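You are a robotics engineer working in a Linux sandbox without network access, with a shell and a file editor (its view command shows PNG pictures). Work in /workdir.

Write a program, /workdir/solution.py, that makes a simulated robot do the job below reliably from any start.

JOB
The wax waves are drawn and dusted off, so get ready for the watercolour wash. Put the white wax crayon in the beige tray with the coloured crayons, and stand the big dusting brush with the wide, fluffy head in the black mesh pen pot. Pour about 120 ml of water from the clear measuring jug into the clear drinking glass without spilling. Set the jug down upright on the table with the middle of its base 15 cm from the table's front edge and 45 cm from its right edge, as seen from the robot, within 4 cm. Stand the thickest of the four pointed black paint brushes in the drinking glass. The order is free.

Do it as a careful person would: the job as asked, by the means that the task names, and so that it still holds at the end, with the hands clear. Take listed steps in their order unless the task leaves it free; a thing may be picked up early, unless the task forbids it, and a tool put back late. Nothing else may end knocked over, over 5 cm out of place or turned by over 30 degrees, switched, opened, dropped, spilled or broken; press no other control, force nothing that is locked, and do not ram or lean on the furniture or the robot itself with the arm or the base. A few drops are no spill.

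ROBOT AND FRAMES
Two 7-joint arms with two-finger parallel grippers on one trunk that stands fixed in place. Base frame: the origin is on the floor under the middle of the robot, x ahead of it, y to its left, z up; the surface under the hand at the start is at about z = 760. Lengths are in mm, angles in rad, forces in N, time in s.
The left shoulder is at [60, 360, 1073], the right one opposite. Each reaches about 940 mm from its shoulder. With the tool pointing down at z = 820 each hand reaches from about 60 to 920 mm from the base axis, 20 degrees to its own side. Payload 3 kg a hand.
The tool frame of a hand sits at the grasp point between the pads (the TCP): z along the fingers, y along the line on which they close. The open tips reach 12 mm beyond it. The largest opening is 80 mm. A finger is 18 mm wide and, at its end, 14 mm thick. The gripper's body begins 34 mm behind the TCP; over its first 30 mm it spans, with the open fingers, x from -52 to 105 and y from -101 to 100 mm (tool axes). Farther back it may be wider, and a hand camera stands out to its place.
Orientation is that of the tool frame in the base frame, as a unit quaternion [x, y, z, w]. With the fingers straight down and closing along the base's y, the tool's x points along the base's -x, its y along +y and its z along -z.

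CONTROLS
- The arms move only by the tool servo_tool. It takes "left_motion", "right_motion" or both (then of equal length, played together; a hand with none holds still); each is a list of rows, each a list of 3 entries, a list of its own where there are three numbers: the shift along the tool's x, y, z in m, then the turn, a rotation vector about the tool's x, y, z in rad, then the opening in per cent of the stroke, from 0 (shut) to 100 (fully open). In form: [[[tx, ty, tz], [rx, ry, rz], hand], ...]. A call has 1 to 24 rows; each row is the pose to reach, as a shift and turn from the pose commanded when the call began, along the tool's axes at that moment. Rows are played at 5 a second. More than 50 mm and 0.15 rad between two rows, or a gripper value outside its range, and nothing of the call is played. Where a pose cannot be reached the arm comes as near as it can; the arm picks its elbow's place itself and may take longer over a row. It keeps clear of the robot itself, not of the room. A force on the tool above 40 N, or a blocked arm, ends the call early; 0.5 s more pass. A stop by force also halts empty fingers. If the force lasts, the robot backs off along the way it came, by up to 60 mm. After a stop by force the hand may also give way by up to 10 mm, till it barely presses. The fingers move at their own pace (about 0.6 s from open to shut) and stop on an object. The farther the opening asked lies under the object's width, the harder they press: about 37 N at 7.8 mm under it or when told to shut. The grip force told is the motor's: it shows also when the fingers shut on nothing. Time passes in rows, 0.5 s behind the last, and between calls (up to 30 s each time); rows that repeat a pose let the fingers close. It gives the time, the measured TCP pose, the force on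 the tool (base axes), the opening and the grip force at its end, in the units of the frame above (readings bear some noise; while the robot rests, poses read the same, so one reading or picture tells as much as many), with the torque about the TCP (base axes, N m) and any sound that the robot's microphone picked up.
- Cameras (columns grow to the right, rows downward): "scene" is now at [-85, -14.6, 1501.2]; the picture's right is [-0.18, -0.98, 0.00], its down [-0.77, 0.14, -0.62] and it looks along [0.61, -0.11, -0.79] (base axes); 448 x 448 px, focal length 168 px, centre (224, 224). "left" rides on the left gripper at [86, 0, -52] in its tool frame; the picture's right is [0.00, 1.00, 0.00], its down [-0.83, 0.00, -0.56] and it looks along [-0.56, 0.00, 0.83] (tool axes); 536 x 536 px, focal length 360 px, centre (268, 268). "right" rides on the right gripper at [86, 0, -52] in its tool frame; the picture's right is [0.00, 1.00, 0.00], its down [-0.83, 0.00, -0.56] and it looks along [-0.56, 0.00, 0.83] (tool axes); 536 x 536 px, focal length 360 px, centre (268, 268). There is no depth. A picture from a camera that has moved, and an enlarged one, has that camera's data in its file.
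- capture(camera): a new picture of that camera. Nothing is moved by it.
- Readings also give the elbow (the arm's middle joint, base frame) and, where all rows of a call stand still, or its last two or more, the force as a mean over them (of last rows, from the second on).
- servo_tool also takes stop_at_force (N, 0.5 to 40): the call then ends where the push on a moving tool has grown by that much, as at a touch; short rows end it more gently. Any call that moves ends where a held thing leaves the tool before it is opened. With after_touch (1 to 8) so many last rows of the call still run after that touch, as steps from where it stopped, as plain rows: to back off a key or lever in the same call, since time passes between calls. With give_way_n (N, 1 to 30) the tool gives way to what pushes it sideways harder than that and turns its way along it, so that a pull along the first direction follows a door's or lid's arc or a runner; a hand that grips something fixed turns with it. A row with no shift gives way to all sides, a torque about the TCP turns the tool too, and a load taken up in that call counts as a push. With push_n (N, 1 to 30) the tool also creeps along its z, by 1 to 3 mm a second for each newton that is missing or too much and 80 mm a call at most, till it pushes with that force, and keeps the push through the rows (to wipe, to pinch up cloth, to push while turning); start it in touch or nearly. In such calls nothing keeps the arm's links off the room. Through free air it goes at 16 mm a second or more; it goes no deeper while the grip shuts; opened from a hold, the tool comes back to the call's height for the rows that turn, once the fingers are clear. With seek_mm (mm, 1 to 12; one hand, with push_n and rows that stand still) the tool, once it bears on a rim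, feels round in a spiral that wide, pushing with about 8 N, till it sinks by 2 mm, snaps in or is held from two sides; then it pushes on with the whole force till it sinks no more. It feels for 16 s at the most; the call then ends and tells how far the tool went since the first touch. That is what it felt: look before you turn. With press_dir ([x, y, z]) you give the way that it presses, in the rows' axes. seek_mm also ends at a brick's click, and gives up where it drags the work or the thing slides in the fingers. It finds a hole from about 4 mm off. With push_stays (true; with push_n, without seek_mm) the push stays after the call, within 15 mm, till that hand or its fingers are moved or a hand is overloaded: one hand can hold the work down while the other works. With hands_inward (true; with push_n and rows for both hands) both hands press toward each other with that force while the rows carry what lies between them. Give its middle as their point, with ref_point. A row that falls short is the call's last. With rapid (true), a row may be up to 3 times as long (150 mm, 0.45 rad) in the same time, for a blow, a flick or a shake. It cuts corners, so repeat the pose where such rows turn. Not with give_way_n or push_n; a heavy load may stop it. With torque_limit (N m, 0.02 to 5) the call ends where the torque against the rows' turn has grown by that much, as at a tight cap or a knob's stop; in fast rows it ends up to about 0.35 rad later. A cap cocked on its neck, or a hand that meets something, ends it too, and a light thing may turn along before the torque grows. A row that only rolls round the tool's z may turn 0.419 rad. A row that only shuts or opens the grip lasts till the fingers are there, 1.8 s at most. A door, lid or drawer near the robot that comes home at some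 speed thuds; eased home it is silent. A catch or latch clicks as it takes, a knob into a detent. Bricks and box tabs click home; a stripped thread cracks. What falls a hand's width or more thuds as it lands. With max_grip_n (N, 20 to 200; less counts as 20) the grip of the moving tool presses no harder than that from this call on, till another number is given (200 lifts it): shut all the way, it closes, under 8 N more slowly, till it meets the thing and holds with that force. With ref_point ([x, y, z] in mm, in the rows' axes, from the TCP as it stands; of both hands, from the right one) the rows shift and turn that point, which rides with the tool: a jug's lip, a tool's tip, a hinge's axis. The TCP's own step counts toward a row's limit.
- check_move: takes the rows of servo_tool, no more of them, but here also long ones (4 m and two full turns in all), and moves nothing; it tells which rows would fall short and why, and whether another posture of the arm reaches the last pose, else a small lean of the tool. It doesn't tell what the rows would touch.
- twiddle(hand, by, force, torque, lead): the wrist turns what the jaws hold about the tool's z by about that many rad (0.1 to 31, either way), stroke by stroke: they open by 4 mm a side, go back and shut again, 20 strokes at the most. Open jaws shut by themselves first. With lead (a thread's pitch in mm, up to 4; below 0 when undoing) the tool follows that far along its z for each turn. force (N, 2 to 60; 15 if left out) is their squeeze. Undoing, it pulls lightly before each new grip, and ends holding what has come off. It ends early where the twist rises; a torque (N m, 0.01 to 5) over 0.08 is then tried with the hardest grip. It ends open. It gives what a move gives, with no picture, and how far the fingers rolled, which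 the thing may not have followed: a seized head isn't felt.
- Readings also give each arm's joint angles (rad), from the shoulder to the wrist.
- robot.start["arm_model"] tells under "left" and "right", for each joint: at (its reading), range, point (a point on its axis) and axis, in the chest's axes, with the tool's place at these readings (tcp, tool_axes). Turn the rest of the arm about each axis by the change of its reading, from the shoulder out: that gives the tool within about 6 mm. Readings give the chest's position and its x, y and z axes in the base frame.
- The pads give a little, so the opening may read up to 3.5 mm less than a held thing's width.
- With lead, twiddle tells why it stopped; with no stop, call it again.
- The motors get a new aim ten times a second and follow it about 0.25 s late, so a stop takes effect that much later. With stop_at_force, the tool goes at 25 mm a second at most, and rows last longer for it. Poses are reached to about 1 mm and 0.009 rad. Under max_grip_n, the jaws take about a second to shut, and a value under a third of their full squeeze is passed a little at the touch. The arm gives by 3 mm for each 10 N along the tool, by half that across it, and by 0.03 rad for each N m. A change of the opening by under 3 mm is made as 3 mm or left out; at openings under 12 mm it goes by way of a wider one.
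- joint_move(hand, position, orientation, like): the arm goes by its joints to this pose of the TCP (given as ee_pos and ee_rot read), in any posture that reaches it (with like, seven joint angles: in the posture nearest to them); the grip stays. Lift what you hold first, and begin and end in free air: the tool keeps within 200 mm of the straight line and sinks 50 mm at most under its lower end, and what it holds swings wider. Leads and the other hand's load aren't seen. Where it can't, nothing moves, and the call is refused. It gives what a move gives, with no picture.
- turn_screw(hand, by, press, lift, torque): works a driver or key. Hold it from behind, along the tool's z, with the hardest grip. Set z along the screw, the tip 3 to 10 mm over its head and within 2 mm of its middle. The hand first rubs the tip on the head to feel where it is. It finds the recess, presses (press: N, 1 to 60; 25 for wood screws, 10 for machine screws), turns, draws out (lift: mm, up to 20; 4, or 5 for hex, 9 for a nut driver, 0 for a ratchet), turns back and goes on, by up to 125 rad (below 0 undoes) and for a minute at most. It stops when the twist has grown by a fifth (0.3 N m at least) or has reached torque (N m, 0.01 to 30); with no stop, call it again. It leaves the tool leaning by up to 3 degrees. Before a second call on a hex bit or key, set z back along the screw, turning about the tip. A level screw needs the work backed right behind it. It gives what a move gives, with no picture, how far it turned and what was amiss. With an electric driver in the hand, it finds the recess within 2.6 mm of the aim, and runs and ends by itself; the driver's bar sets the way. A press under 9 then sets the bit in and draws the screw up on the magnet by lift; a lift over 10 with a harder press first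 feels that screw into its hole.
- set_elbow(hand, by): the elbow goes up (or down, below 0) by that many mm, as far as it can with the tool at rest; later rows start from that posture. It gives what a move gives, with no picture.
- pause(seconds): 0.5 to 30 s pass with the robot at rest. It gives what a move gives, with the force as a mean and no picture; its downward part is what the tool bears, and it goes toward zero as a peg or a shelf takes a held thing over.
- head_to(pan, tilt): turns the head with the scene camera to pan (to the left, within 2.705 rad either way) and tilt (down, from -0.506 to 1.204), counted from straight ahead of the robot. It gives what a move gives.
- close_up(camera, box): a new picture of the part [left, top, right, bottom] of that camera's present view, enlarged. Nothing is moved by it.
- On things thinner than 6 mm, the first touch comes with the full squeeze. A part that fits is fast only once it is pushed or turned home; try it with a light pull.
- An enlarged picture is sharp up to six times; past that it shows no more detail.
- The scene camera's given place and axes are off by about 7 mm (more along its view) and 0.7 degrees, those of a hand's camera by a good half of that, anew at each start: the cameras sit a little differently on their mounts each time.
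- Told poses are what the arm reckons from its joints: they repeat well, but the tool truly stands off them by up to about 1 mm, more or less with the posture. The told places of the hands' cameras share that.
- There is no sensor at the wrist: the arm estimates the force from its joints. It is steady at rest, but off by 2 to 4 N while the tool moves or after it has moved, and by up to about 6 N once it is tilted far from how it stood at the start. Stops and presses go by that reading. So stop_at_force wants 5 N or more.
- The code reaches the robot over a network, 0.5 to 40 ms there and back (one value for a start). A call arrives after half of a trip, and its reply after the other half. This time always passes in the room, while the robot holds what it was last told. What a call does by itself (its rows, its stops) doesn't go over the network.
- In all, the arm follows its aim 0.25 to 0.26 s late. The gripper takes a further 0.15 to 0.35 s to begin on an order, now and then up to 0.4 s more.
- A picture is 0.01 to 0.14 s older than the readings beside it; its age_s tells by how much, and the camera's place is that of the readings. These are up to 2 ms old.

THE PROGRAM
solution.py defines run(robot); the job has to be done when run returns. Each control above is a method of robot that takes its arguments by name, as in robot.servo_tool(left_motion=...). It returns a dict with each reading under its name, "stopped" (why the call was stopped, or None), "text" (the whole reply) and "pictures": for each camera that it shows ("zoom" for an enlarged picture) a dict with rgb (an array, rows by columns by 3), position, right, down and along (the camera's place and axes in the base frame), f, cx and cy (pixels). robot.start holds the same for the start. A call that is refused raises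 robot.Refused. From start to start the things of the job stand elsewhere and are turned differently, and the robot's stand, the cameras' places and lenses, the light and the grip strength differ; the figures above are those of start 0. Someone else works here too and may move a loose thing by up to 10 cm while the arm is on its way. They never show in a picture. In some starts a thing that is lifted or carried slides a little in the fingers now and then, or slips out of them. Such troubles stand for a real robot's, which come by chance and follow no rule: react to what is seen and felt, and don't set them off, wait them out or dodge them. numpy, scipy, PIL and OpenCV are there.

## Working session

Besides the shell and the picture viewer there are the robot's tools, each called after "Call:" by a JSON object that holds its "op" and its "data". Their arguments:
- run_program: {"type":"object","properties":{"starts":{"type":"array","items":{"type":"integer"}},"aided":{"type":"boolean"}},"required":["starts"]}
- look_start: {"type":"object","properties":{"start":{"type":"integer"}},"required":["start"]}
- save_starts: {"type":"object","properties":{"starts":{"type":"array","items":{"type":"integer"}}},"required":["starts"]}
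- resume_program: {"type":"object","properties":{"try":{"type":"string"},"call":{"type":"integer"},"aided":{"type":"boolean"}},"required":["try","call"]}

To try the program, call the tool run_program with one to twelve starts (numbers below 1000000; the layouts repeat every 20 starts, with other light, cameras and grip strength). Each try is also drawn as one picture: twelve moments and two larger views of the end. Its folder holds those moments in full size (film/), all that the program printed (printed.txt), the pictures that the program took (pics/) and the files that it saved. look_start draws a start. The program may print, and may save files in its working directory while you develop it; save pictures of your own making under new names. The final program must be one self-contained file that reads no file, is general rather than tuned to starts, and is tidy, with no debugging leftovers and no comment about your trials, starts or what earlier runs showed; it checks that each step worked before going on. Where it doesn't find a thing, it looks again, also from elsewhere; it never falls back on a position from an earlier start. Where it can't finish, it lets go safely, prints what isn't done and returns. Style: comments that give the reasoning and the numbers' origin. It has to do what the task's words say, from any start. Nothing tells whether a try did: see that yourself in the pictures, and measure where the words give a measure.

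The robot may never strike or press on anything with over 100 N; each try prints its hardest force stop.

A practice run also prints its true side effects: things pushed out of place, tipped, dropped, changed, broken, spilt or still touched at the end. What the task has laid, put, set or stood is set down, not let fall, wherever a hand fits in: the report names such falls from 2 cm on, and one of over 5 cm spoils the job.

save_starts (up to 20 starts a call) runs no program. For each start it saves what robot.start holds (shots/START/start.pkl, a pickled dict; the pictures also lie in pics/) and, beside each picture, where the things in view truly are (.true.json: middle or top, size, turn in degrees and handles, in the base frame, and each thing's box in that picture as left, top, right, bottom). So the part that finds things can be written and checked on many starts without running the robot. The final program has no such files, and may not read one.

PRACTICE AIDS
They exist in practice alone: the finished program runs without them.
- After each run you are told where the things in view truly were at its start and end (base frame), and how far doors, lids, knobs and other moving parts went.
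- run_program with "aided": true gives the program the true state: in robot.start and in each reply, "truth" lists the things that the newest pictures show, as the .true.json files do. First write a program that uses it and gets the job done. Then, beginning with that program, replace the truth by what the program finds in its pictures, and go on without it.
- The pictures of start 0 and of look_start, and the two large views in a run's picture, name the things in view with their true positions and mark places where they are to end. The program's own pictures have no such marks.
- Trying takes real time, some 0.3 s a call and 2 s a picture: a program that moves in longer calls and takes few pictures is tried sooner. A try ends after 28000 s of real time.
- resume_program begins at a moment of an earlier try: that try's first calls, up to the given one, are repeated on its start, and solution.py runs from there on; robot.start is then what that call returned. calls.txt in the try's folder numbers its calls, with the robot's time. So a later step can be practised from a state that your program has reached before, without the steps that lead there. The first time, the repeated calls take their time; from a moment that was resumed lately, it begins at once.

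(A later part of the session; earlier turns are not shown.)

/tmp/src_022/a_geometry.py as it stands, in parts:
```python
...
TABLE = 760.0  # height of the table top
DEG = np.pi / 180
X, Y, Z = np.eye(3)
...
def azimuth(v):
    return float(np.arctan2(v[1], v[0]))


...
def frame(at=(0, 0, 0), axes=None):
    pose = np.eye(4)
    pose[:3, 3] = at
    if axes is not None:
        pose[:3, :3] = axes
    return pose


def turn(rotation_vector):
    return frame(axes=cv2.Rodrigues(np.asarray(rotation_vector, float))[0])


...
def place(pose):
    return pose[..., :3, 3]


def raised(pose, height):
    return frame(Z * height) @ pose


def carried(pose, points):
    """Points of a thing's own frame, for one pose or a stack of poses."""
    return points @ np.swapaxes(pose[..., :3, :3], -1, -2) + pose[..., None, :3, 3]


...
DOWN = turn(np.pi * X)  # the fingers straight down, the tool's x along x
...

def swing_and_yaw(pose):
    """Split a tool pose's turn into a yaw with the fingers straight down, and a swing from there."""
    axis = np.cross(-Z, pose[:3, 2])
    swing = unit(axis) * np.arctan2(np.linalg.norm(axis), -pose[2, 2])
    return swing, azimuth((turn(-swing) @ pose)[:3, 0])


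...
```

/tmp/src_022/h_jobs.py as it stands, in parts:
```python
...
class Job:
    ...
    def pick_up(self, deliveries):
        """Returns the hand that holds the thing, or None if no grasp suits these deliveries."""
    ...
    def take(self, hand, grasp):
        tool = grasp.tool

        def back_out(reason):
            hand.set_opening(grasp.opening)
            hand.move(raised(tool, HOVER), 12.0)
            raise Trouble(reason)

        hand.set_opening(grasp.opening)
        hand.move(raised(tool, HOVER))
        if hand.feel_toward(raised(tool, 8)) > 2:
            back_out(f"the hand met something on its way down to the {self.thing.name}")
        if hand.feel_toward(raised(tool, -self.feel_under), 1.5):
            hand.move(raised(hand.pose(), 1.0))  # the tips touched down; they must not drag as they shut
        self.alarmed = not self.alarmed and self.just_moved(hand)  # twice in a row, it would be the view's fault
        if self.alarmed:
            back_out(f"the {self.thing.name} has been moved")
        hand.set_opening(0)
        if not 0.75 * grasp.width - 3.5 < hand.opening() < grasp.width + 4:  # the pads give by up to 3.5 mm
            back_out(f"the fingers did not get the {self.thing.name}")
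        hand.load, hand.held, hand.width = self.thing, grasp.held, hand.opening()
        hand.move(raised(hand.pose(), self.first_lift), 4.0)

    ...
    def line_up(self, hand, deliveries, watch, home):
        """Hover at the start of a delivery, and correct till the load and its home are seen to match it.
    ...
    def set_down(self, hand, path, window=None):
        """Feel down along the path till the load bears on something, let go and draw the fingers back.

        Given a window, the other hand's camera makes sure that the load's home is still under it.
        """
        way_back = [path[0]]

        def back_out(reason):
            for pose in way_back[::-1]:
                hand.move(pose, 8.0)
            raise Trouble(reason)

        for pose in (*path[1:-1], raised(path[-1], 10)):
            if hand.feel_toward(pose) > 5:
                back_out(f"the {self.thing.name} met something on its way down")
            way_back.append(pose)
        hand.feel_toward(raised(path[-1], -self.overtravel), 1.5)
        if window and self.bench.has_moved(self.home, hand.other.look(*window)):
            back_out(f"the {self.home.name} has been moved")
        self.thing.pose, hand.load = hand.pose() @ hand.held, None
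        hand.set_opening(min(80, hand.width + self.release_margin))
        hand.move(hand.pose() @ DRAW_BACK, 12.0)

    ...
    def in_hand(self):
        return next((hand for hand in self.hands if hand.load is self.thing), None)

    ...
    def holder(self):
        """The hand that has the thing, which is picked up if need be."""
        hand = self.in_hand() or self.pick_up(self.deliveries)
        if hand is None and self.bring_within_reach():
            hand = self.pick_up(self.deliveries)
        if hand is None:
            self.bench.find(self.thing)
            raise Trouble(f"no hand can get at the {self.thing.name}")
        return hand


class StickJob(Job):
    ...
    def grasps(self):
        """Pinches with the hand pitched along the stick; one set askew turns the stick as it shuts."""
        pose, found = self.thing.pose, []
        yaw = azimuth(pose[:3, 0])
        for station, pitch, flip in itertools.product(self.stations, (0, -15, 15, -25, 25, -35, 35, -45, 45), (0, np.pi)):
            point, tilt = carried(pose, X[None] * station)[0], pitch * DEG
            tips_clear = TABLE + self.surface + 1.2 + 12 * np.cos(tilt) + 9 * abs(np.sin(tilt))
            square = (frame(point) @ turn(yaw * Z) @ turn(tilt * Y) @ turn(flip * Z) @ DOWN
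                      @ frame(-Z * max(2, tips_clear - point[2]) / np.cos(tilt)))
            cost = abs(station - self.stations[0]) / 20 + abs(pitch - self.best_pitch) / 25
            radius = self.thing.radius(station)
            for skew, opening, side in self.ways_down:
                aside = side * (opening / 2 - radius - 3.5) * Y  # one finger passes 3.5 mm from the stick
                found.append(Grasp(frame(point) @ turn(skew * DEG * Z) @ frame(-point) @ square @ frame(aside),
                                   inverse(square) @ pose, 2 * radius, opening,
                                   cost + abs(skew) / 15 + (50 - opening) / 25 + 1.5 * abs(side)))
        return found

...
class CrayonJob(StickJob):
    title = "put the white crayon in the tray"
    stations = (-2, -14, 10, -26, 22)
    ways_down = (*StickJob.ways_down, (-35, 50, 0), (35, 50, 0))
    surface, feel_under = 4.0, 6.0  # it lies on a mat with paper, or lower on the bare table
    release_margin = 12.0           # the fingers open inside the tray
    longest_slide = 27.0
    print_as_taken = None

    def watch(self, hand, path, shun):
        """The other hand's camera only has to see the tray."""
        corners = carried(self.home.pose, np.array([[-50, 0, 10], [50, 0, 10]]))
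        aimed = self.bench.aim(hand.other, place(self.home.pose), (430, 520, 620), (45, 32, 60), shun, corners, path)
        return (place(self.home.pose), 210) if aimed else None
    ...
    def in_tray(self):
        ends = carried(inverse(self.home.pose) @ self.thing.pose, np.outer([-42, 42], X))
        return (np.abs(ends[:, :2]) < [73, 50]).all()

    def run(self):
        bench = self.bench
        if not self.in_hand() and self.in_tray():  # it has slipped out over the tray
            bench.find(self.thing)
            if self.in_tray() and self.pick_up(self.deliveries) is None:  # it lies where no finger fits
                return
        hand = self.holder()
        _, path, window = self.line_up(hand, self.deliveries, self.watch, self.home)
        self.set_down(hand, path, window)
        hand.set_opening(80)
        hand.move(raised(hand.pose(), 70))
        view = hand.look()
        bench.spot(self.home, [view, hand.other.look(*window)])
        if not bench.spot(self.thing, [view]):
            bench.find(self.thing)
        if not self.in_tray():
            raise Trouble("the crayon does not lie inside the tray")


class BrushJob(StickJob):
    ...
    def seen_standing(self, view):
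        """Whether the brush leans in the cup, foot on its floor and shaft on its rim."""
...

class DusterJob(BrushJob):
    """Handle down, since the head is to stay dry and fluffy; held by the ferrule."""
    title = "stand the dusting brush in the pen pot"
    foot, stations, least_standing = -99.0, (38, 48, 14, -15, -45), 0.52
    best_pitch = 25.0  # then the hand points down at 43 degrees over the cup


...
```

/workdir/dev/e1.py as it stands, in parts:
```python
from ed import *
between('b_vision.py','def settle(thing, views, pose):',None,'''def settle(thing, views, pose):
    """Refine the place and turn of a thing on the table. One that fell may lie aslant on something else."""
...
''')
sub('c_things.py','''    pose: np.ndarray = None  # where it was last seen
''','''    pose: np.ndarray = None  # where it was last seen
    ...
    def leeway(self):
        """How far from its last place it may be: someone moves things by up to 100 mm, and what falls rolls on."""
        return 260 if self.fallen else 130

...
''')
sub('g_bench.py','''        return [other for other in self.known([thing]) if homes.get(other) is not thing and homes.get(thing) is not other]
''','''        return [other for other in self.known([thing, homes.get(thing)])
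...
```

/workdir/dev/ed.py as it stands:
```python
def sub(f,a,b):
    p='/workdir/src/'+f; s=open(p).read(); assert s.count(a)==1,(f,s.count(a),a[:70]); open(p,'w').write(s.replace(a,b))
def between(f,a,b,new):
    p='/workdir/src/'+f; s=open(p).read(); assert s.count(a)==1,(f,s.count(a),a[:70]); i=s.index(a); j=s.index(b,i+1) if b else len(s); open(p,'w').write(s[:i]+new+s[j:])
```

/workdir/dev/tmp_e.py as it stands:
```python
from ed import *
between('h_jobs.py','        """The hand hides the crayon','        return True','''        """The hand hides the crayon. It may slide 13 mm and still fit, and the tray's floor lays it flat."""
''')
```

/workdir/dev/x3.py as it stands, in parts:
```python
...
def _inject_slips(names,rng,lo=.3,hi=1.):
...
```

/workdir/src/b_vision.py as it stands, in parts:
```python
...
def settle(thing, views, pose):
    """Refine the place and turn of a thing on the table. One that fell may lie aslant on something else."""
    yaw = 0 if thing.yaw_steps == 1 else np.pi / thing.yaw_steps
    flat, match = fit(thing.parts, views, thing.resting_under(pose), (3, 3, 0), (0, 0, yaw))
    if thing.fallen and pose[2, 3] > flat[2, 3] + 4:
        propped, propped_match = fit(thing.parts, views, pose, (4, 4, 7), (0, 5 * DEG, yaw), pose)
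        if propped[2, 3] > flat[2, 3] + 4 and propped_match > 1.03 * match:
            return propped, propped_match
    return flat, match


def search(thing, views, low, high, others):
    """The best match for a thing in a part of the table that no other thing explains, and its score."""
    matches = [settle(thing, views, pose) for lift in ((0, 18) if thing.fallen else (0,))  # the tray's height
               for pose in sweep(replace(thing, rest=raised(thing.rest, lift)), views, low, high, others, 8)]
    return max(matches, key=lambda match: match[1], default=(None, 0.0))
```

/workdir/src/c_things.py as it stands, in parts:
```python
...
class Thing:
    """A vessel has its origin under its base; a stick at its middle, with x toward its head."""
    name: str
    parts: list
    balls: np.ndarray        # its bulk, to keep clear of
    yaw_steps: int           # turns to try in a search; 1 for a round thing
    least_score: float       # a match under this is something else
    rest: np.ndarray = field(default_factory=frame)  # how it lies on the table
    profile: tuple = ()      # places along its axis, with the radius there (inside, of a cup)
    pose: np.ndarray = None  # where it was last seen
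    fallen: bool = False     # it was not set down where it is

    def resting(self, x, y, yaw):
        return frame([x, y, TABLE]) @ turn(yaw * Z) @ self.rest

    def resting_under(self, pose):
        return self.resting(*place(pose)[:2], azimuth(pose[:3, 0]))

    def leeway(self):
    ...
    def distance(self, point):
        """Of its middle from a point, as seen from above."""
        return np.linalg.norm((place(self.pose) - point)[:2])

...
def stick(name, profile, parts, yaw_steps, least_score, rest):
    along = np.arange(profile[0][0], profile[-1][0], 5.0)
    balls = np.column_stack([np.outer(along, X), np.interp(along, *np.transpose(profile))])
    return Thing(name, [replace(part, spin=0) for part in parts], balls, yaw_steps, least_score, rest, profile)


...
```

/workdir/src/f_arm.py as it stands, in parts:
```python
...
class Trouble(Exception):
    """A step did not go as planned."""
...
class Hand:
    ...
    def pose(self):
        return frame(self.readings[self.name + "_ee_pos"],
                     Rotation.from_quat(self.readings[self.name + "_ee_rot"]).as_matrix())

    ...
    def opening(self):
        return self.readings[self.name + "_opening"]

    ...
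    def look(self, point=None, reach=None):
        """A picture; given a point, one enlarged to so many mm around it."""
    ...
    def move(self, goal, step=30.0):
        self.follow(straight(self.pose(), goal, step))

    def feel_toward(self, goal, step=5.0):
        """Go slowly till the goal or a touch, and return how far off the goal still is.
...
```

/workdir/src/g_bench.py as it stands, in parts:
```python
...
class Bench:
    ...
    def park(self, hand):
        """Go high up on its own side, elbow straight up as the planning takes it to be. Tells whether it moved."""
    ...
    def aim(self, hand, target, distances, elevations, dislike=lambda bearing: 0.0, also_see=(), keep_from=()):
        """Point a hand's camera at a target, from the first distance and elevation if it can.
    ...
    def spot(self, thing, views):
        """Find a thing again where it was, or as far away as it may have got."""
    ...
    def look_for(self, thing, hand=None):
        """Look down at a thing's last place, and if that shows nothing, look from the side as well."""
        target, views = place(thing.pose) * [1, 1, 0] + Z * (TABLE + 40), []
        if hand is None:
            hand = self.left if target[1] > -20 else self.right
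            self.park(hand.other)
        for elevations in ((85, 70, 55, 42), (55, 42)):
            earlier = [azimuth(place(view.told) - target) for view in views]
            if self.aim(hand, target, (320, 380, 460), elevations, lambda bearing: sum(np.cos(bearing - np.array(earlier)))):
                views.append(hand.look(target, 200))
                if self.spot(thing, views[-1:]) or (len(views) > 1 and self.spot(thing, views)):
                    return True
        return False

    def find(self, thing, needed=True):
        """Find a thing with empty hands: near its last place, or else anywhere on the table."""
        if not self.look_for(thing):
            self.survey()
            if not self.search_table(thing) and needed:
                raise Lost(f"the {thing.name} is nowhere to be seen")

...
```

```bash
cd /workdir/dev; cat > e2.py <<'E'
from ed import *
sub('b_vision.py','(0, 5 * DEG, yaw), pose)','(0, 3 * DEG, yaw), pose)')
between('g_bench.py','''        """Look down at a thing's last place, and if''','''    def find(self''','''        """Look down at a thing's last place; if that shows nothing, look from one side, then from another."""
        target, views = place(thing.pose) * [1, 1, 0] + Z * (TABLE + 40), []
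        if hand is None:
            hand = self.left if target[1] > -20 else self.right
            self.park(hand.other)
        for distances, elevations in (((320, 380, 460), (85, 70, 55, 42)), ((320, 380, 460), (55, 42)),
                                      ((460, 380), (70, 55))):
            earlier = np.array([azimuth(place(view.told) - target) for view in views])
            if self.aim(hand, target, distances, elevations, lambda bearing: np.cos(bearing - earlier).sum()):
                views.append(hand.look(target, thing.leeway() + 70))
                if self.spot(thing, views[-1:]) or (len(views) > 1 and self.spot(thing, views)):
                    return True
        return False

''')
sub('a_geometry.py','''def swing_and_yaw(pose):''','''def tip_height(pose):
    """Of the finger tips' lower corners over the table."""
    return pose[2, 3] + 12 * pose[2, 2] - 9 * abs(pose[2, 0]) - TABLE


def swing_and_yaw(pose):''')
between('h_jobs.py','''            point, tilt = carried(pose, X[None] * station)[0], pitch * DEG''','''            cost = abs(station''','''            point = carried(pose, X[None] * station)[0]
            square = frame(point) @ turn(yaw * Z) @ turn(pitch * DEG * Y) @ turn(flip * Z) @ DOWN
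            # The tips stay 1.2 mm over the surface, a little more than the arm errs.
            square = square @ frame(-Z * max(2, self.surface + 1.2 - tip_height(square)) / np.cos(pitch * DEG))
''')
sub('h_jobs.py','''        hand.load, hand.held, hand.width = self.thing, grasp.held, hand.opening()
''','''        hand.load, hand.held, hand.width, self.thing.fallen = self.thing, grasp.held, hand.opening(), False
''')
sub('h_jobs.py','''        hand.feel_toward(raised(path[-1], -self.overtravel), 1.5)
''','''        tips_free = tip_height(path[-1]) - 4  # they would drag on the table, or the tray's floor, as they open
        hand.feel_toward(raised(path[-1], -min(self.overtravel, tips_free)), 1.5)
''')
sub('h_jobs.py','''    surface, feel_under = 4.0, 6.0  # it lies on a mat with paper, or lower on the bare table
    release_margin = 12.0           # the fingers open inside the tray''','''    surface, feel_under = 4.0, 11.0  # it lies on a mat with paper, or lower on the bare table
    release_margin = 12.0            # the fingers open inside the tray''')
sub('h_jobs.py','''        hand = self.in_hand() or self.pick_up(self.deliveries)
''','''        if self.thing.fallen:
            self.bench.find(self.thing)
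        hand = self.in_hand() or self.pick_up(self.deliveries)
''')
sub('h_jobs.py','''        if not self.in_hand() and self.in_tray():  # it has slipped out over the tray
            bench.find(self.thing)
            if self.in_tray() and self.pick_up(self.deliveries) is None:  # it lies where no finger fits
                return
''','''        if self.thing.fallen:
            bench.find(self.thing)
            if self.in_tray():
                return
''')
sub('h_jobs.py','''        return (np.abs(ends[:, :2]) < [73, 50]).all()''','''        return (np.abs(ends) < [73, 50, 20]).all()''')
between('h_jobs.py','''    def run(self):
        bench = self.bench
        if self.in_hand() or self.thing.distance''','''class DusterJob''','''    def stands(self):
        """Look down at the cup for the brush, from three sides if need be."""
        bench, target = self.bench, place(self.home.pose) + 100 * Z
        bench.park(bench.right)
        behind = azimuth(target - place(self.thing.pose))  # from the side that it leans to, it would show end-on
        return any(bench.aim(bench.left, target, (380, 450), (60, 75, 45), lambda bearing: -3 * np.cos(bearing - side))
                   and self.seen_standing(bench.left.look(target, 180))
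                   for side in behind + np.array([0, 100, -100]) * DEG)

    def run(self):
        if self.thing.fallen and self.thing.distance(place(self.home.pose)) < 60 and self.stands():
            return
        hand = self.holder()
        _, path, window = self.line_up(hand, self.deliveries, self.watch, self.home)
        self.set_down(hand, path, window)
        hand.move(raised(hand.pose(), 110))
        if not (self.seen_standing(hand.other.look(*window)) or self.stands()):
            self.thing.fallen = True
            raise Trouble(f"the {self.thing.name} did not stay in the {self.home.name}")


''')
E
python e2.py; python t15.py | sed -n 3,7p; python t8.py 0 20 0, 2>&1 | tail -22
```

```text
022_start5 duster [23] True (487.5,194.9,785.8 y151 t0) 0.9 2.0s -1.9
022_start14 brush [54] True (549.9,237.3,789.6 y124 t-2) 0.95 2.2s 3.7
022_start14 brush [55] True (554.9,233.0,785.1 y126 t4) 0.85 2.2s 1.0
022_start14 brush [54, 55] True (551.3,238.7,783.9 y124 t-1) 0.89 3.3s -0.1
022_start7 duster [24] True (500.1,463.4,770.0 y163 t3) 0.86 2.0s -9.4
0 [162, 68]| l s-5 t15 o50 [0.7, 0.1, 3.0]| l s50 t25 o28 [3.1, 0.8, 2.6]| r s79 t0 o80.0 [0.3, 0.0, 0.4] A300 cam45[0.0, 4.9]| l s-25 t25 o50 [0.0, 0.0, 1.7] 5s
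1 [151, 133]| l s7 t35 o50 [1.6, 0.2, 1.7]| l s48 t0 o50 [6.6, 1.9, 5.3]| r s79 t0 o80.0 [2.4, 0.7, 0.6] A165 cam75[0.2, 5.1]| l s-25 t25 o50 [1.7, 0.0, 1.7] 7s
2 [60, 63]| l s1 t15 o50 [0.7, 0.1, 3.5]| l s40 t25 o50 [1.7, 1.3, 2.9]| r s79 t0 o80.0 [0.2, 0.0, 1.5] A270 cam45[0.0, 4.9]| l s-70 t25 o50 [2.9, 0.0, 2.0] 5s
3 [105, 75]| l s4 t25 o50 [1.1, 0.0, 3.7]| l s50 t25 o50 [4.9, 0.0, 2.6]| r s79 t0 o80.0 [0.4, 0.0, 0.3] A285 cam60[0.2, 5.4]| l s-25 t25 o50 [1.4, 0.0, 2.7] 6s
4 [205, 356]| l s-5 t15 o50 [0.6, 0.0, 6.0]| l s39 t15 o50 [1.2, 0.1, 1.3]| r s79 t0 o80.0 [1.0, 0.0, 0.3] A330 cam75[0.4, 5.4]| l s-25 t25 o50 [0.0, 0.0, 2.1] 6s
5 [130, 64]| l s7 t35 o50 [1.7, 0.3, 0.2]| l s40 t25 o50 [3.3, 0.8, 3.0]| r s79 t0 o80.0 [0.3, 0.0, 0.4] A300 cam45[0.1, 4.5]| l s-25 t25 o50 [1.6, 0.0, 2.6] 5s
6 [37, 258]| l s-5 t15 o50 [0.6, 0.0, 2.8]| l s40 t25 o50 [2.5, 0.1, 2.9]| r s79 t0 o80.0 [0.1, 0.0, 0.4] A195 cam60[0.2, 5.1]| l s-25 t25 o28 [3.1, 0.0, 2.7] 5s
7 [218, 92]| l s-5 t15 o50 [0.6, 0.0, 3.2]| l s40 t25 o50 [2.3, 0.7, 2.9]| r s79 t0 o80.0 [1.5, 0.0, 0.3] A300 cam60[0.1, 5.1]| l s-25 t25 o50 [0.5, 0.0, 1.7] 6s
8 [310, 103]| l s4 t25 o50 [1.1, 0.0, 3.3]| l s40 t25 o50 [1.7, 0.1, 3.0]| r s79 t0 o80.0 [1.2, 0.0, 0.8] A225 cam105[0.2, 5.4]| l s-20 t0 o50 [5.4, 1.4, 0.9] 7s
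9 [153, 30]| l s-5 t15 o50 [1.1, 0.5, 2.5]| l s39 t15 o50 [5.4, 1.4, 2.2]| r s79 t0 o80.0 [0.0, 0.0, 0.8] A195 cam90[0.1, 5.1]| l s-40 t25 o50 [0.9, 0.0, 2.1] 6s
10 [37, 113]| l s-5 t15 o50 [0.7, 0.1, 2.7]| l s40 t25 o50 [1.1, 1.1, 3.3]| r s79 t0 o80.0 [0.0, 0.0, 0.4] A315 cam60[0.0, 5.1]| l s-25 t25 o50 [0.9, 0.0, 1.7] 5s
11 [60, 42]| l s7 t35 o50 [2.9, 0.0, 3.0]| l s50 t25 o50 [3.6, 0.6, 2.7]| r s79 t0 o80.0 [0.0, 0.0, 0.4] A300 cam45[0.0, 4.6]| l s-25 t25 o50 [0.0, 0.0, 2.7] 4s
12 [75, 73]| l s-5 t15 o50 [0.7, 0.1, 0.8]| l s40 t25 o50 [1.7, 1.0, 2.9]| r s79 t0 o80.0 [0.0, 0.0, 0.4] A300 cam45[0.0, 5.1]| l s-25 t25 o50 [0.1, 0.0, 1.7] 6s
13 [102, 99]| l s-5 t15 o50 [0.6, 0.0, 0.9]| l s40 t25 o50 [1.2, 0.1, 3.0]| r s79 t0 o80.0 [0.4, 0.0, 0.7] A225 cam105[0.2, 5.1]| l s-25 t25 o28 [1.9, 0.0, 1.7] 5s
14 [37, 30]| l s1 t15 o50 [0.7, 0.0, 4.2]| l s40 t25 o50 [4.0, 1.1, 2.9]| r s79 t0 o80.0 [0.1, 0.1, 0.3] A180 cam75[0.0, 5.1]| l s-55 t25 o28 [6.5, 0.0, 1.1] 6s
15 [37, 127]| l s-5 t15 o50 [0.6, 0.0, 2.9]| r s40 t25 o50 [-1, 1.5, 0.5, 3.0]| r s79 t0 o80.0 [0.4, 0.0, 0.4] A285 cam30[0.4, 5.0]| l s-25 t25 o28 [6.7, 0.0, 2.9] 6s
16 [203, 22]| l s4 t25 o50 [1.3, 0.0, 5.0]| l s38 t0 o50 [9.4, 4.2, 1.2]| r s79 t0 o80.0 [0.3, 0.0, 0.2] A225 cam105[0.1, 4.5]| l s-22 t15 o50 [0.6, 0.2, 1.6] 6s
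17 [59, 94]| l s7 t35 o50 [1.4, 0.0, 4.7]| l s40 t25 o50 [0.8, 0.4, 2.9]| r s79 t0 o80.0 [2.8, 0.0, 0.4] A285 cam45[0.1, 4.5]| l s-25 t25 o50 [0.5, 0.3, 1.7] 6s
18 [73, 39]| l s4 t25 o50 [1.0, 0.0, 3.4]| l s40 t25 o50 [1.7, 0.6, 2.9]| r s79 t0 o80.0 [0.3, 0.0, 0.4] A300 cam45[0.0, 5.1]| l s-25 t25 o50 [0.0, 0.0, 2.6] 6s
19 [216, 61]| l s4 t25 o50 [1.0, 0.0, 2.5]| l s40 t25 o50 [1.9, 0.7, 3.0]| r s79 t0 o80.0 [0.4, 0.0, 0.3] A300 cam60[0.0, 4.0]| l s-25 t25 o50 [0.0, 0.0, 2.6] 5s
```

```bash
cd /workdir/dev; cat > e3.py <<'E'
from ed import *
sub('b_vision.py','''for lift in ((0, 18) if thing.fallen else (0,))  # the tray's height
''','''for lift in (0, *thing.perches * thing.fallen)
''')
sub('c_things.py','''    pose: np.ndarray = None  # where it was last seen
''','''    perches: tuple = ()      # further heights at which to look for it after a fall
    pose: np.ndarray = None  # where it was last seen
''')
sub('c_things.py','''    return Thing(name, [replace(part, spin=0) for part in parts], balls, yaw_steps, least_score, rest, profile)
''','''    return Thing(name, [replace(part, spin=0) for part in parts], balls, yaw_steps, least_score, rest, profile,
                 perches=(18,))  # the height of the tray, and about that of the other clutter
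''')
E
python e3.py; python t15.py | sed -n 3,4p
cat > x4.py <<'E'
_SEED=100
def _scenario(k,rng,robot,b,c,d,j,p):
    S=[b.crayon.name,b.duster.name,b.brush.name]
    _inject_slips(S,rng,.15,.9); return [c,d,p]
E
./mk.sh x3.py x4.py
```

```text
022_start5 duster [23] True (487.5,194.9,785.8 y151 t0) 0.9 2.0s -1.9
022_start14 brush [54] True (549.9,237.3,789.6 y124 t-2) 0.95 2.1s 3.7
1893 solution.py
```

Call:
{"op": "run_program", "data": {"starts": [0,2,4,6,8,12,15,16], "aided": true}}

```text
start 0: the program ran to its end; ended at 302 s after 157 calls; force stops 0; side effects: wax crayon was dropped, not set down; white wax crayon was let fall 12 cm into its place; picture: runs/023_start0/film.png
truly, at the start (base frame, mm): white wax crayon middle [786.0, 155.0, 768.0], turned 93.0 degrees; crayon tray top [469.0, 221.0, 762.0], turned 151.0 degrees; soft dusting brush middle [346.0, 239.0, 770.0], turned -92.0 degrees; pen pot top [590.0, 390.0, 764.0], turned -90.0 degrees; measuring jug middle [465.0, -300.0, 832.0], turned -87.0 degrees; brush glass middle [434.0, 66.0, 806.0], turned -30.0 degrees; front of the craft table top [455.0, 100.0, 760.0], turned -90.0 degrees; thick paint brush middle [632.0, 86.0, 766.0], turned 81.0 degrees; pen pot middle [590.0, 390.0, 809.0], turned -90.0 degrees; mixing flap middle [668.0, -71.0, 771.0], turned to 180.0 degrees (shut 0.0, open 180.0); brown paint pan middle [705.0, -127.0, 766.0], turned -101.0 degrees; dark indigo paint pan middle [708.0, -111.0, 766.0], turned -101.0 degrees; pink paint pan middle [711.0, -95.0, 766.0], turned -101.0 degrees; dark green paint pan middle [740.0, -132.0, 766.0], turned -101.0 degrees; orange pan of yellow paint middle [715.0, -73.0, 766.0], turned -101.0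 degrees; red paint pan middle [743.0, -112.0, 766.0], turned -101.0 degrees
truly, at the end (base frame, mm): white wax crayon middle [434.0, 229.0, 766.0], turned 92.0 degrees; crayon tray top [469.0, 221.0, 762.0], turned 151.0 degrees; soft dusting brush middle [570.0, 388.0, 849.0], turned -178.0 degrees; pen pot top [590.0, 390.0, 764.0], turned -90.0 degrees; measuring jug middle [465.0, -300.0, 832.0], turned -87.0 degrees; brush glass middle [434.0, 66.0, 806.0], turned -30.0 degrees; thick paint brush middle [397.0, 69.0, 862.0], turned -1.0 degrees; brush glass top [434.0, 66.0, 772.0], turned -30.0 degrees; pen pot middle [590.0, 390.0, 809.0], turned -90.0 degrees
truly, parts that move: mixing flap turns from 0 (shut) to 180 (open) degrees: 180 at the start, 180 to 180 on the way, 180 at the end; pan clip slides from 0 (shut) to 1 (open) mm: -0.1 at the start, -0.1 to -0.1 on the way, -0.1 at the end
Trouble: the white crayon slipped out of the fingers.
Trouble: the dusting brush slipped out of the fingers.
Trouble: the thick paint brush slipped out of the fingers.
undone []

start 2: the program ran to its end; ended at 500 s after 246 calls; force stops 0; side effects: none; picture: runs/023_start2/film.png
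truly, at the start (base frame, mm): white wax crayon middle [786.0, 105.0, 768.0], turned 93.0 degrees; crayon tray top [510.0, 157.0, 762.0], turned -79.0 degrees; soft dusting brush middle [381.0, 286.0, 770.0], turned 91.0 degrees; pen pot top [590.0, 340.0, 764.0], turned -90.0 degrees; measuring jug middle [502.0, -167.0, 832.0], turned -113.0 degrees; brush glass middle [354.0, 86.0, 806.0], turned -6.0 degrees; front of the craft table top [455.0, 50.0, 760.0], turned -90.0 degrees; thick paint brush middle [605.0, 130.0, 766.0], turned 86.0 degrees; pen pot middle [590.0, 340.0, 809.0], turned -90.0 degrees; mixing flap middle [668.0, -121.0, 771.0], turned to 180.0 degrees (shut 0.0, open 180.0); brown paint pan middle [705.0, -177.0, 766.0], turned -101.0 degrees; dark indigo paint pan middle [708.0, -161.0, 766.0], turned -101.0 degrees; pink paint pan middle [711.0, -145.0, 766.0], turned -101.0 degrees; yellow wax crayon middle [498.0, 220.0, 766.0], turned 11.0 degrees; orange pan of yellow paint middle [715.0, -123.0, 766.0], turned -101.0 degrees; dark green paint pan middle [740.0, -182.0, 766.0], turned -101.0 degrees
truly, at the end (base frame, mm): white wax crayon middle [515.0, 128.0, 766.0], turned 49.0 degrees; crayon tray top [510.0, 157.0, 762.0], turned -79.0 degrees; soft dusting brush middle [570.0, 341.0, 850.0], turned 168.0 degrees; pen pot top [590.0, 340.0, 764.0], turned -90.0 degrees; measuring jug middle [502.0, -167.0, 832.0], turned -113.0 degrees; brush glass middle [354.0, 86.0, 806.0], turned -6.0 degrees; front of the craft table top [455.0, 50.0, 760.0], turned -90.0 degrees; thick paint brush middle [342.0, 51.0, 862.0], turned 63.0 degrees; brush glass top [354.0, 86.0, 772.0], turned -6.0 degrees
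truly, parts that move: mixing flap turns from 0 (shut) to 180 (open) degrees: 180 at the start, 180 to 180 on the way, 180 at the end; watercolour tin lid turns from 0 (shut) to 180 (open) degrees: 180 at the start, 180 to 180 on the way, 180 at the end
Trouble: the white crayon slipped out of the fingers.
Trouble: the dusting brush slipped out of the fingers.
Trouble: the thick paint brush slipped out of the fingers.
undone []

start 4: the program ran to its end; ended at 671 s after 323 calls; force stops 0; side effects: wax crayon was dropped, not set down; white wax crayon was let fall 9 cm into its place; picture: runs/023_start4/film.png
truly, at the start (base frame, mm): white wax crayon middle [686.0, 55.0, 768.0], turned 93.0 degrees; crayon tray top [346.0, 40.0, 762.0], turned -40.0 degrees; soft dusting brush middle [329.0, 284.0, 770.0], turned -12.0 degrees; pen pot top [475.0, 401.0, 764.0], turned 104.0 degrees; measuring jug middle [430.0, -230.0, 832.0], turned -155.0 degrees; brush glass middle [261.0, -115.0, 806.0], turned 106.0 degrees; front of the craft table top [355.0, 0.0, 760.0], turned -90.0 degrees; thick paint brush middle [537.0, 67.0, 766.0], turned 73.0 degrees; fine paint brush middle [622.0, 224.0, 763.0], turned 4.0 degrees; thin paint brush middle [642.0, 215.0, 764.0], turned 7.0 degrees; medium paint brush middle [651.0, 234.0, 765.0], turned 0.0 degrees; narrow brush towel middle [661.0, 228.0, 760.0], its own corners [[546.0, 266.0, 760.0], [548.0, 186.0, 760.0], [777.0, 191.0, 762.0], [775.0, 270.0, 761.0]], 100% lying open; pen pot middle [475.0, 401.0, 809.0], turned 104.0 degrees; left-edge tape strip middle [686.0, 99.0, 764.0], turned -166.0 degrees; olive pan of lemon paint middle [647.0, -195.0, 766.0], turned -101.0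 degrees; blue paint pan middle [650.0, -178.0, 766.0], turned -101.0 degrees
truly, at the end (base frame, mm): white wax crayon middle [414.0, 27.0, 782.0], turned 88.0 degrees; crayon tray top [346.0, 40.0, 762.0], turned -40.0 degrees; soft dusting brush middle [455.0, 398.0, 850.0], turned -178.0 degrees; measuring jug middle [430.0, -230.0, 832.0], turned -155.0 degrees; brush glass middle [261.0, -115.0, 806.0], turned 106.0 degrees; front of the craft table top [355.0, 0.0, 760.0], turned -90.0 degrees; thick paint brush middle [228.0, -132.0, 861.0], turned 28.0 degrees; pen pot middle [476.0, 401.0, 809.0], turned 104.0 degrees; roll of paper tape middle [545.0, -510.0, 766.0], turned -90.0 degrees; heat tool switch middle [669.0, -603.0, 815.0], slid to 0.0 (shut 0.0, open 12.0); flat greeting card middle [590.0, 530.0, 760.0], turned -93.0 degrees
truly, parts that move: mixing flap turns from 0 (shut) to 180 (open) degrees: 180 at the start, 180 to 180 on the way, 180 at the end; heat tool switch slides from 0 (shut) to 12 (open) mm: 0 at the start, 0 to 0 on the way, 0 at the end
Trouble: the white crayon slipped out of the fingers.
Trouble: no hand can get at the white crayon.
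Trouble: no hand can get at the white crayon.
Trouble: no hand can get at the white crayon.
Trouble: no hand can get at the white crayon.
Trouble: the dusting brush slipped out of the fingers.
Trouble: the dusting brush slipped out of the fingers.
Trouble: the thick paint brush slipped out of the fingers.
Trouble: the thick paint brush slipped out of the fingers.
Trouble: no hand can get at the white crayon.
Trouble: no hand can get at the white crayon.
Trouble: no hand can get at the white crayon.
Trouble: no hand can get at the white crayon.
Trouble: no hand can get at the white crayon.
undone ['put the white crayon in the tray']

start 6: the program ran to its end; ended at 493 s after 229 calls; force stops 0; side effects: dusting brush on the floor; wax crayon was dropped, not set down; white wax crayon was let fall 10 cm into its place; picture: runs/023_start6/film.png
truly, at the start (base frame, mm): white wax crayon middle [736.0, 55.0, 768.0], turned 93.0 degrees; crayon tray top [471.0, 125.0, 762.0], turned 80.0 degrees; soft dusting brush middle [310.0, 237.0, 770.0], turned 73.0 degrees; pen pot top [540.0, 290.0, 764.0], turned -90.0 degrees; measuring jug middle [476.0, -374.0, 832.0], turned 6.0 degrees; brush glass middle [491.0, -71.0, 806.0], turned -146.0 degrees; front of the craft table top [405.0, 0.0, 760.0], turned -90.0 degrees; thick paint brush middle [570.0, 99.0, 766.0], turned -90.0 degrees; brown paint pan middle [655.0, -227.0, 766.0], turned -101.0 degrees; dark green paint pan middle [690.0, -232.0, 766.0], turned -101.0 degrees; dark indigo paint pan middle [658.0, -211.0, 766.0], turned -101.0 degrees; red paint pan middle [693.0, -212.0, 766.0], turned -101.0 degrees; pink paint pan middle [661.0, -195.0, 766.0], turned -101.0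 degrees; pen pot middle [540.0, 290.0, 809.0], turned -90.0 degrees; mixing flap middle [618.0, -171.0, 771.0], turned to 180.0 degrees (shut 0.0, open 180.0); olive pan of lemon paint middle [697.0, -196.0, 766.0], turned -101.0 degrees
truly, at the end (base frame, mm): white wax crayon middle [476.0, 156.0, 766.0], turned 132.0 degrees; crayon tray top [471.0, 125.0, 762.0], turned 80.0 degrees; pen pot top [540.0, 290.0, 764.0], turned -90.0 degrees; measuring jug middle [476.0, -374.0, 832.0], turned 6.0 degrees; brush glass middle [491.0, -71.0, 806.0], turned -146.0 degrees; front of the craft table top [405.0, 0.0, 760.0], turned -90.0 degrees; brush glass top [491.0, -71.0, 772.0], turned -146.0 degrees; roll of paper tape middle [595.0, -510.0, 766.0], turned -90.0 degrees
truly, parts that move: mixing flap turns from 0 (shut) to 180 (open) degrees: 180 at the start, 180 to 180 on the way, 180 at the end; heat tool switch slides from 0 (shut) to 12 (open) mm: 0 at the start, 0 to 0 on the way, 0 at the end; watercolour tin lid turns from 0 (shut) to 180 (open) degrees: 180 at the start, 180 to 180 on the way, 180 at the end
Trouble: the white crayon slipped out of the fingers.
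Trouble: the dusting brush slipped out of the fingers.
Trouble: the dusting brush is nowhere to be seen.
Trouble: the thick paint brush slipped out of the fingers.
Trouble: the dusting brush is nowhere to be seen.
undone ['stand the dusting brush in the pen pot']

start 8: the program ran to its end; ended at 373 s after 183 calls; force stops 0; side effects: wax crayon was dropped, not set down; picture: runs/023_start8/film.png
truly, at the start (base frame, mm): white wax crayon middle [736.0, 5.0, 768.0], turned 93.0 degrees; crayon tray top [358.0, 276.0, 762.0], turned 104.0 degrees; soft dusting brush middle [297.0, 52.0, 770.0], turned 87.0 degrees; pen pot top [538.0, 339.0, 764.0], turned -175.0 degrees; measuring jug middle [379.0, -410.0, 832.0], turned 85.0 degrees; brush glass middle [432.0, -79.0, 806.0], turned 32.0 degrees; front of the craft table top [405.0, -50.0, 760.0], turned -90.0 degrees; thick paint brush middle [541.0, -125.0, 766.0], turned -75.0 degrees; pen pot middle [538.0, 339.0, 809.0], turned -175.0 degrees; yellow wax crayon middle [374.0, 214.0, 766.0], turned -166.0 degrees; orange wax crayon middle [371.0, 225.0, 766.0], turned -164.0 degrees; red wax crayon middle [368.0, 236.0, 766.0], turned -166.0 degrees; blue wax crayon middle [365.0, 247.0, 766.0], turned -164.0 degrees; green wax crayon middle [363.0, 259.0, 766.0], turned -166.0 degrees; fine paint brush middle [672.0, 174.0, 763.0], turned 4.0 degrees; brown paint pan middle [655.0, -277.0, 766.0], turned -101.0 degrees
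truly, at the end (base frame, mm): white wax crayon middle [335.0, 301.0, 766.0], turned 58.0 degrees; crayon tray top [358.0, 276.0, 762.0], turned 105.0 degrees; soft dusting brush middle [517.0, 336.0, 849.0], turned -176.0 degrees; pen pot top [538.0, 339.0, 764.0], turned -175.0 degrees; measuring jug middle [379.0, -410.0, 832.0], turned 85.0 degrees; brush glass middle [432.0, -79.0, 806.0], turned 32.0 degrees; front of the craft table top [405.0, -50.0, 760.0], turned -90.0 degrees; thick paint brush middle [396.0, -79.0, 862.0], turned 0.0 degrees; brush glass top [432.0, -79.0, 772.0], turned 32.0 degrees; roll of paper tape middle [595.0, -560.0, 766.0], turned -90.0 degrees; pen pot middle [538.0, 339.0, 809.0], turned -175.0 degrees
truly, parts that move: mixing flap turns from 0 (shut) to 180 (open) degrees: 180 at the start, 164.6 to 180 on the way, 180 at the end; pan clip slides from 0 (shut) to 1 (open) mm: -0.1 at the start, -0.1 to -0.1 on the way, -0.1 at the end
Trouble: the white crayon slipped out of the fingers.
Trouble: the dusting brush slipped out of the fingers.
Trouble: the thick paint brush slipped out of the fingers.
undone []

start 12: the program ran to its end; ended at 640 s after 303 calls; force stops 0; side effects: dusting brush was dropped, not set down; picture: runs/023_start12/film.png
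truly, at the start (base frame, mm): white wax crayon middle [786.0, 205.0, 768.0], turned 93.0 degrees; crayon tray top [471.0, 340.0, 762.0], turned 99.0 degrees; soft dusting brush middle [349.0, 228.0, 770.0], turned 82.0 degrees; pen pot top [590.0, 440.0, 764.0], turned -90.0 degrees; measuring jug middle [478.0, -57.0, 832.0], turned 64.0 degrees; brush glass middle [449.0, 116.0, 806.0], turned -101.0 degrees; front of the craft table top [455.0, 150.0, 760.0], turned -90.0 degrees; thick paint brush middle [628.0, 209.0, 766.0], turned -85.0 degrees; brush glass top [449.0, 116.0, 772.0], turned -101.0 degrees; mixing flap middle [668.0, -21.0, 771.0], turned to 180.0 degrees (shut 0.0, open 180.0); pen pot middle [590.0, 440.0, 809.0], turned -90.0 degrees; dark indigo paint pan middle [708.0, -61.0, 766.0], turned -101.0 degrees; pink paint pan middle [711.0, -45.0, 766.0], turned -101.0 degrees; brown paint pan middle [705.0, -77.0, 766.0], turned -101.0 degrees; orange pan of yellow paint middle [715.0, -22.0, 766.0], turned -101.0 degrees; dark violet paint pan middle [719.0, -4.0, 766.0], turned -101.0 degrees
truly, at the end (base frame, mm): white wax crayon middle [468.0, 370.0, 766.0], turned 48.0 degrees; crayon tray top [471.0, 339.0, 762.0], turned 99.0 degrees; soft dusting brush middle [465.0, 374.0, 783.0], turned -102.0 degrees; pen pot top [590.0, 440.0, 764.0], turned -90.0 degrees; measuring jug middle [478.0, -57.0, 832.0], turned 64.0 degrees; brush glass middle [449.0, 116.0, 806.0], turned -101.0 degrees; front of the craft table top [455.0, 150.0, 760.0], turned -90.0 degrees; thick paint brush middle [457.0, 80.0, 861.0], turned 104.0 degrees; pen pot middle [590.0, 440.0, 809.0], turned -90.0 degrees; crayon tray middle [471.0, 339.0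, 769.0], turned 99.0 degrees
truly, parts that move: mixing flap turns from 0 (shut) to 180 (open) degrees: 180 at the start, 180 to 180 on the way, 180 at the end
Trouble: the white crayon slipped out of the fingers.
Trouble: the dusting brush slipped out of the fingers.
Trouble: no hand can get at the dusting brush.
Trouble: no hand can get at the dusting brush.
Trouble: no hand can get at the dusting brush.
Trouble: no hand can get at the dusting brush.
Trouble: the thick paint brush slipped out of the fingers.
Trouble: no hand can get at the thick paint brush.
Trouble: no hand can get at the dusting brush.
Trouble: no hand can get at the dusting brush.
Trouble: no hand can get at the dusting brush.
Trouble: no hand can get at the dusting brush.
Trouble: no hand can get at the dusting brush.
undone ['stand the dusting brush in the pen pot']

start 15: the program ran to its end; ended at 525 s after 259 calls; force stops 0; side effects: none; picture: runs/023_start15/film.png
truly, at the start (base frame, mm): white wax crayon middle [686.0, 55.0, 768.0], turned 93.0 degrees; crayon tray top [439.0, 107.0, 762.0], turned -87.0 degrees; soft dusting brush middle [265.0, 192.0, 770.0], turned 69.0 degrees; pen pot top [490.0, 290.0, 764.0], turned -90.0 degrees; measuring jug middle [388.0, -319.0, 832.0], turned -46.0 degrees; brush glass middle [319.0, -43.0, 806.0], turned 1.0 degrees; front of the craft table top [355.0, 0.0, 760.0], turned -90.0 degrees; thick paint brush middle [520.0, 99.0, 766.0], turned -90.0 degrees; pen pot middle [490.0, 290.0, 809.0], turned -90.0 degrees; fine paint brush middle [622.0, 223.0, 763.0], turned 4.0 degrees; thin paint brush middle [642.0, 215.0, 764.0], turned 7.0 degrees; medium paint brush middle [651.0, 234.0, 765.0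], turned 0.0 degrees; narrow brush towel middle [661.0, 228.0, 760.0], its own corners [[546.0, 266.0, 760.0], [548.0, 186.0, 760.0], [777.0, 191.0, 762.0], [775.0, 270.0, 761.0]], 100% lying open; yellow wax crayon middle [436.0, 171.0, 766.0], turned 3.0 degrees; left-edge tape strip middle [686.0, 99.0, 764.0], turned -167.0 degrees; orange wax crayon middle [437.0, 159.0, 766.0], turned 4.0 degrees
truly, at the end (base frame, mm): white wax crayon middle [439.0, 77.0, 766.0], turned 145.0 degrees; crayon tray top [438.0, 107.0, 762.0], turned -87.0 degrees; soft dusting brush middle [492.0, 310.0, 849.0], turned 90.0 degrees; pen pot top [491.0, 290.0, 764.0], turned -90.0 degrees; measuring jug middle [388.0, -319.0, 832.0], turned -46.0 degrees; brush glass middle [319.0, -43.0, 806.0], turned 1.0 degrees; front of the craft table top [355.0, 0.0, 760.0], turned -90.0 degrees; thick paint brush middle [285.0, -58.0, 862.0], turned 17.0 degrees; brush glass top [319.0, -43.0, 772.0], turned 1.0 degrees; roll of paper tape middle [545.0, -510.0, 766.0], turned -90.0 degrees; heat tool switch middle [669.0, -603.0, 815.0], slid to 0.0 (shut 0.0, open 12.0); flat greeting card middle [590.0, 530.0, 760.0], turned -93.0 degrees
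truly, parts that move: mixing flap turns from 0 (shut) to 180 (open) degrees: 180 at the start, 180 to 180 on the way, 180 at the end; heat tool switch slides from 0 (shut) to 12 (open) mm: 0 at the start, 0 to 0 on the way, 0 at the end
Trouble: the white crayon slipped out of the fingers.
Trouble: the dusting brush slipped out of the fingers.
Trouble: the dusting brush slipped out of the fingers.
Trouble: the dusting brush met something on its way down.
Trouble: the thick paint brush slipped out of the fingers.
undone []

start 16: the program ran to its end; ended at 659 s after 322 calls; force stops 0; side effects: dusting brush is still touched; picture: runs/023_start16/film.png
truly, at the start (base frame, mm): white wax crayon middle [786.0, 5.0, 768.0], turned 93.0 degrees; crayon tray top [381.0, 258.0, 762.0], turned -1.0 degrees; soft dusting brush middle [380.0, 30.0, 770.0], turned -90.0 degrees; pen pot top [586.0, 251.0, 764.0], turned -172.0 degrees; measuring jug middle [534.0, -350.0, 832.0], turned 167.0 degrees; brush glass middle [456.0, -73.0, 806.0], turned -170.0 degrees; front of the craft table top [455.0, -50.0, 760.0], turned -90.0 degrees; thick paint brush middle [592.0, -91.0, 766.0], turned 115.0 degrees; brush glass top [456.0, -73.0, 772.0], turned -170.0 degrees; pen pot middle [586.0, 251.0, 809.0], turned -172.0 degrees; mixing flap middle [668.0, -221.0, 771.0], turned to 180.0 degrees (shut 0.0, open 180.0)
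truly, at the end (base frame, mm): white wax crayon middle [390.0, 249.0, 766.0], turned 117.0 degrees; crayon tray top [381.0, 258.0, 762.0], turned -1.0 degrees; soft dusting brush middle [409.0, 559.0, 1155.0], turned -179.0 degrees; pen pot top [586.0, 252.0, 764.0], turned -173.0 degrees; measuring jug middle [534.0, -350.0, 832.0], turned 167.0 degrees; brush glass middle [456.0, -73.0, 806.0], turned -170.0 degrees; front of the craft table top [455.0, -50.0, 760.0], turned -90.0 degrees; thick paint brush middle [421.0, -62.0, 862.0], turned -23.0 degrees
truly, parts that move: mixing flap turns from 0 (shut) to 180 (open) degrees: 180 at the start, 180 to 180 on the way, 180 at the end; watercolour tin lid turns from 0 (shut) to 180 (open) degrees: 180 at the start, 180 to 180 on the way, 180 at the end; pan clip slides from 0 (shut) to 1 (open) mm: -0.1 at the start, -0.1 to -0.1 on the way, -0.1 at the end
Trouble: the white crayon slipped out of the fingers.
Trouble: the dusting brush slipped out of the fingers.
Trouble: the dusting brush slipped out of the fingers.
Trouble: there is no free place for the dusting brush.
Trouble: the arm finds no way to take the dusting brush there.
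Trouble: the arm finds no way to take the dusting brush there.
Trouble: there is no free place for the dusting brush.
Trouble: there is no free place for the dusting brush.
Trouble: there is no free place for the dusting brush.
Trouble: the thick paint brush slipped out of the fingers.
Trouble: the thick paint brush slipped out of the fingers.
Trouble: there is no free place for the dusting brush.
Trouble: the arm finds no way to take the dusting brush there.
Trouble: the arm finds no way to take the dusting brush there.
Trouble: the arm finds no way to take the dusting brush there.
Trouble: the arm finds no way to take the dusting brush there.
Trouble: there is no free place for the dusting brush.
Trouble: there is no free place for the dusting brush.
Trouble: there is no free place for the dusting brush.
undone ['stand the dusting brush in the pen pot']
```

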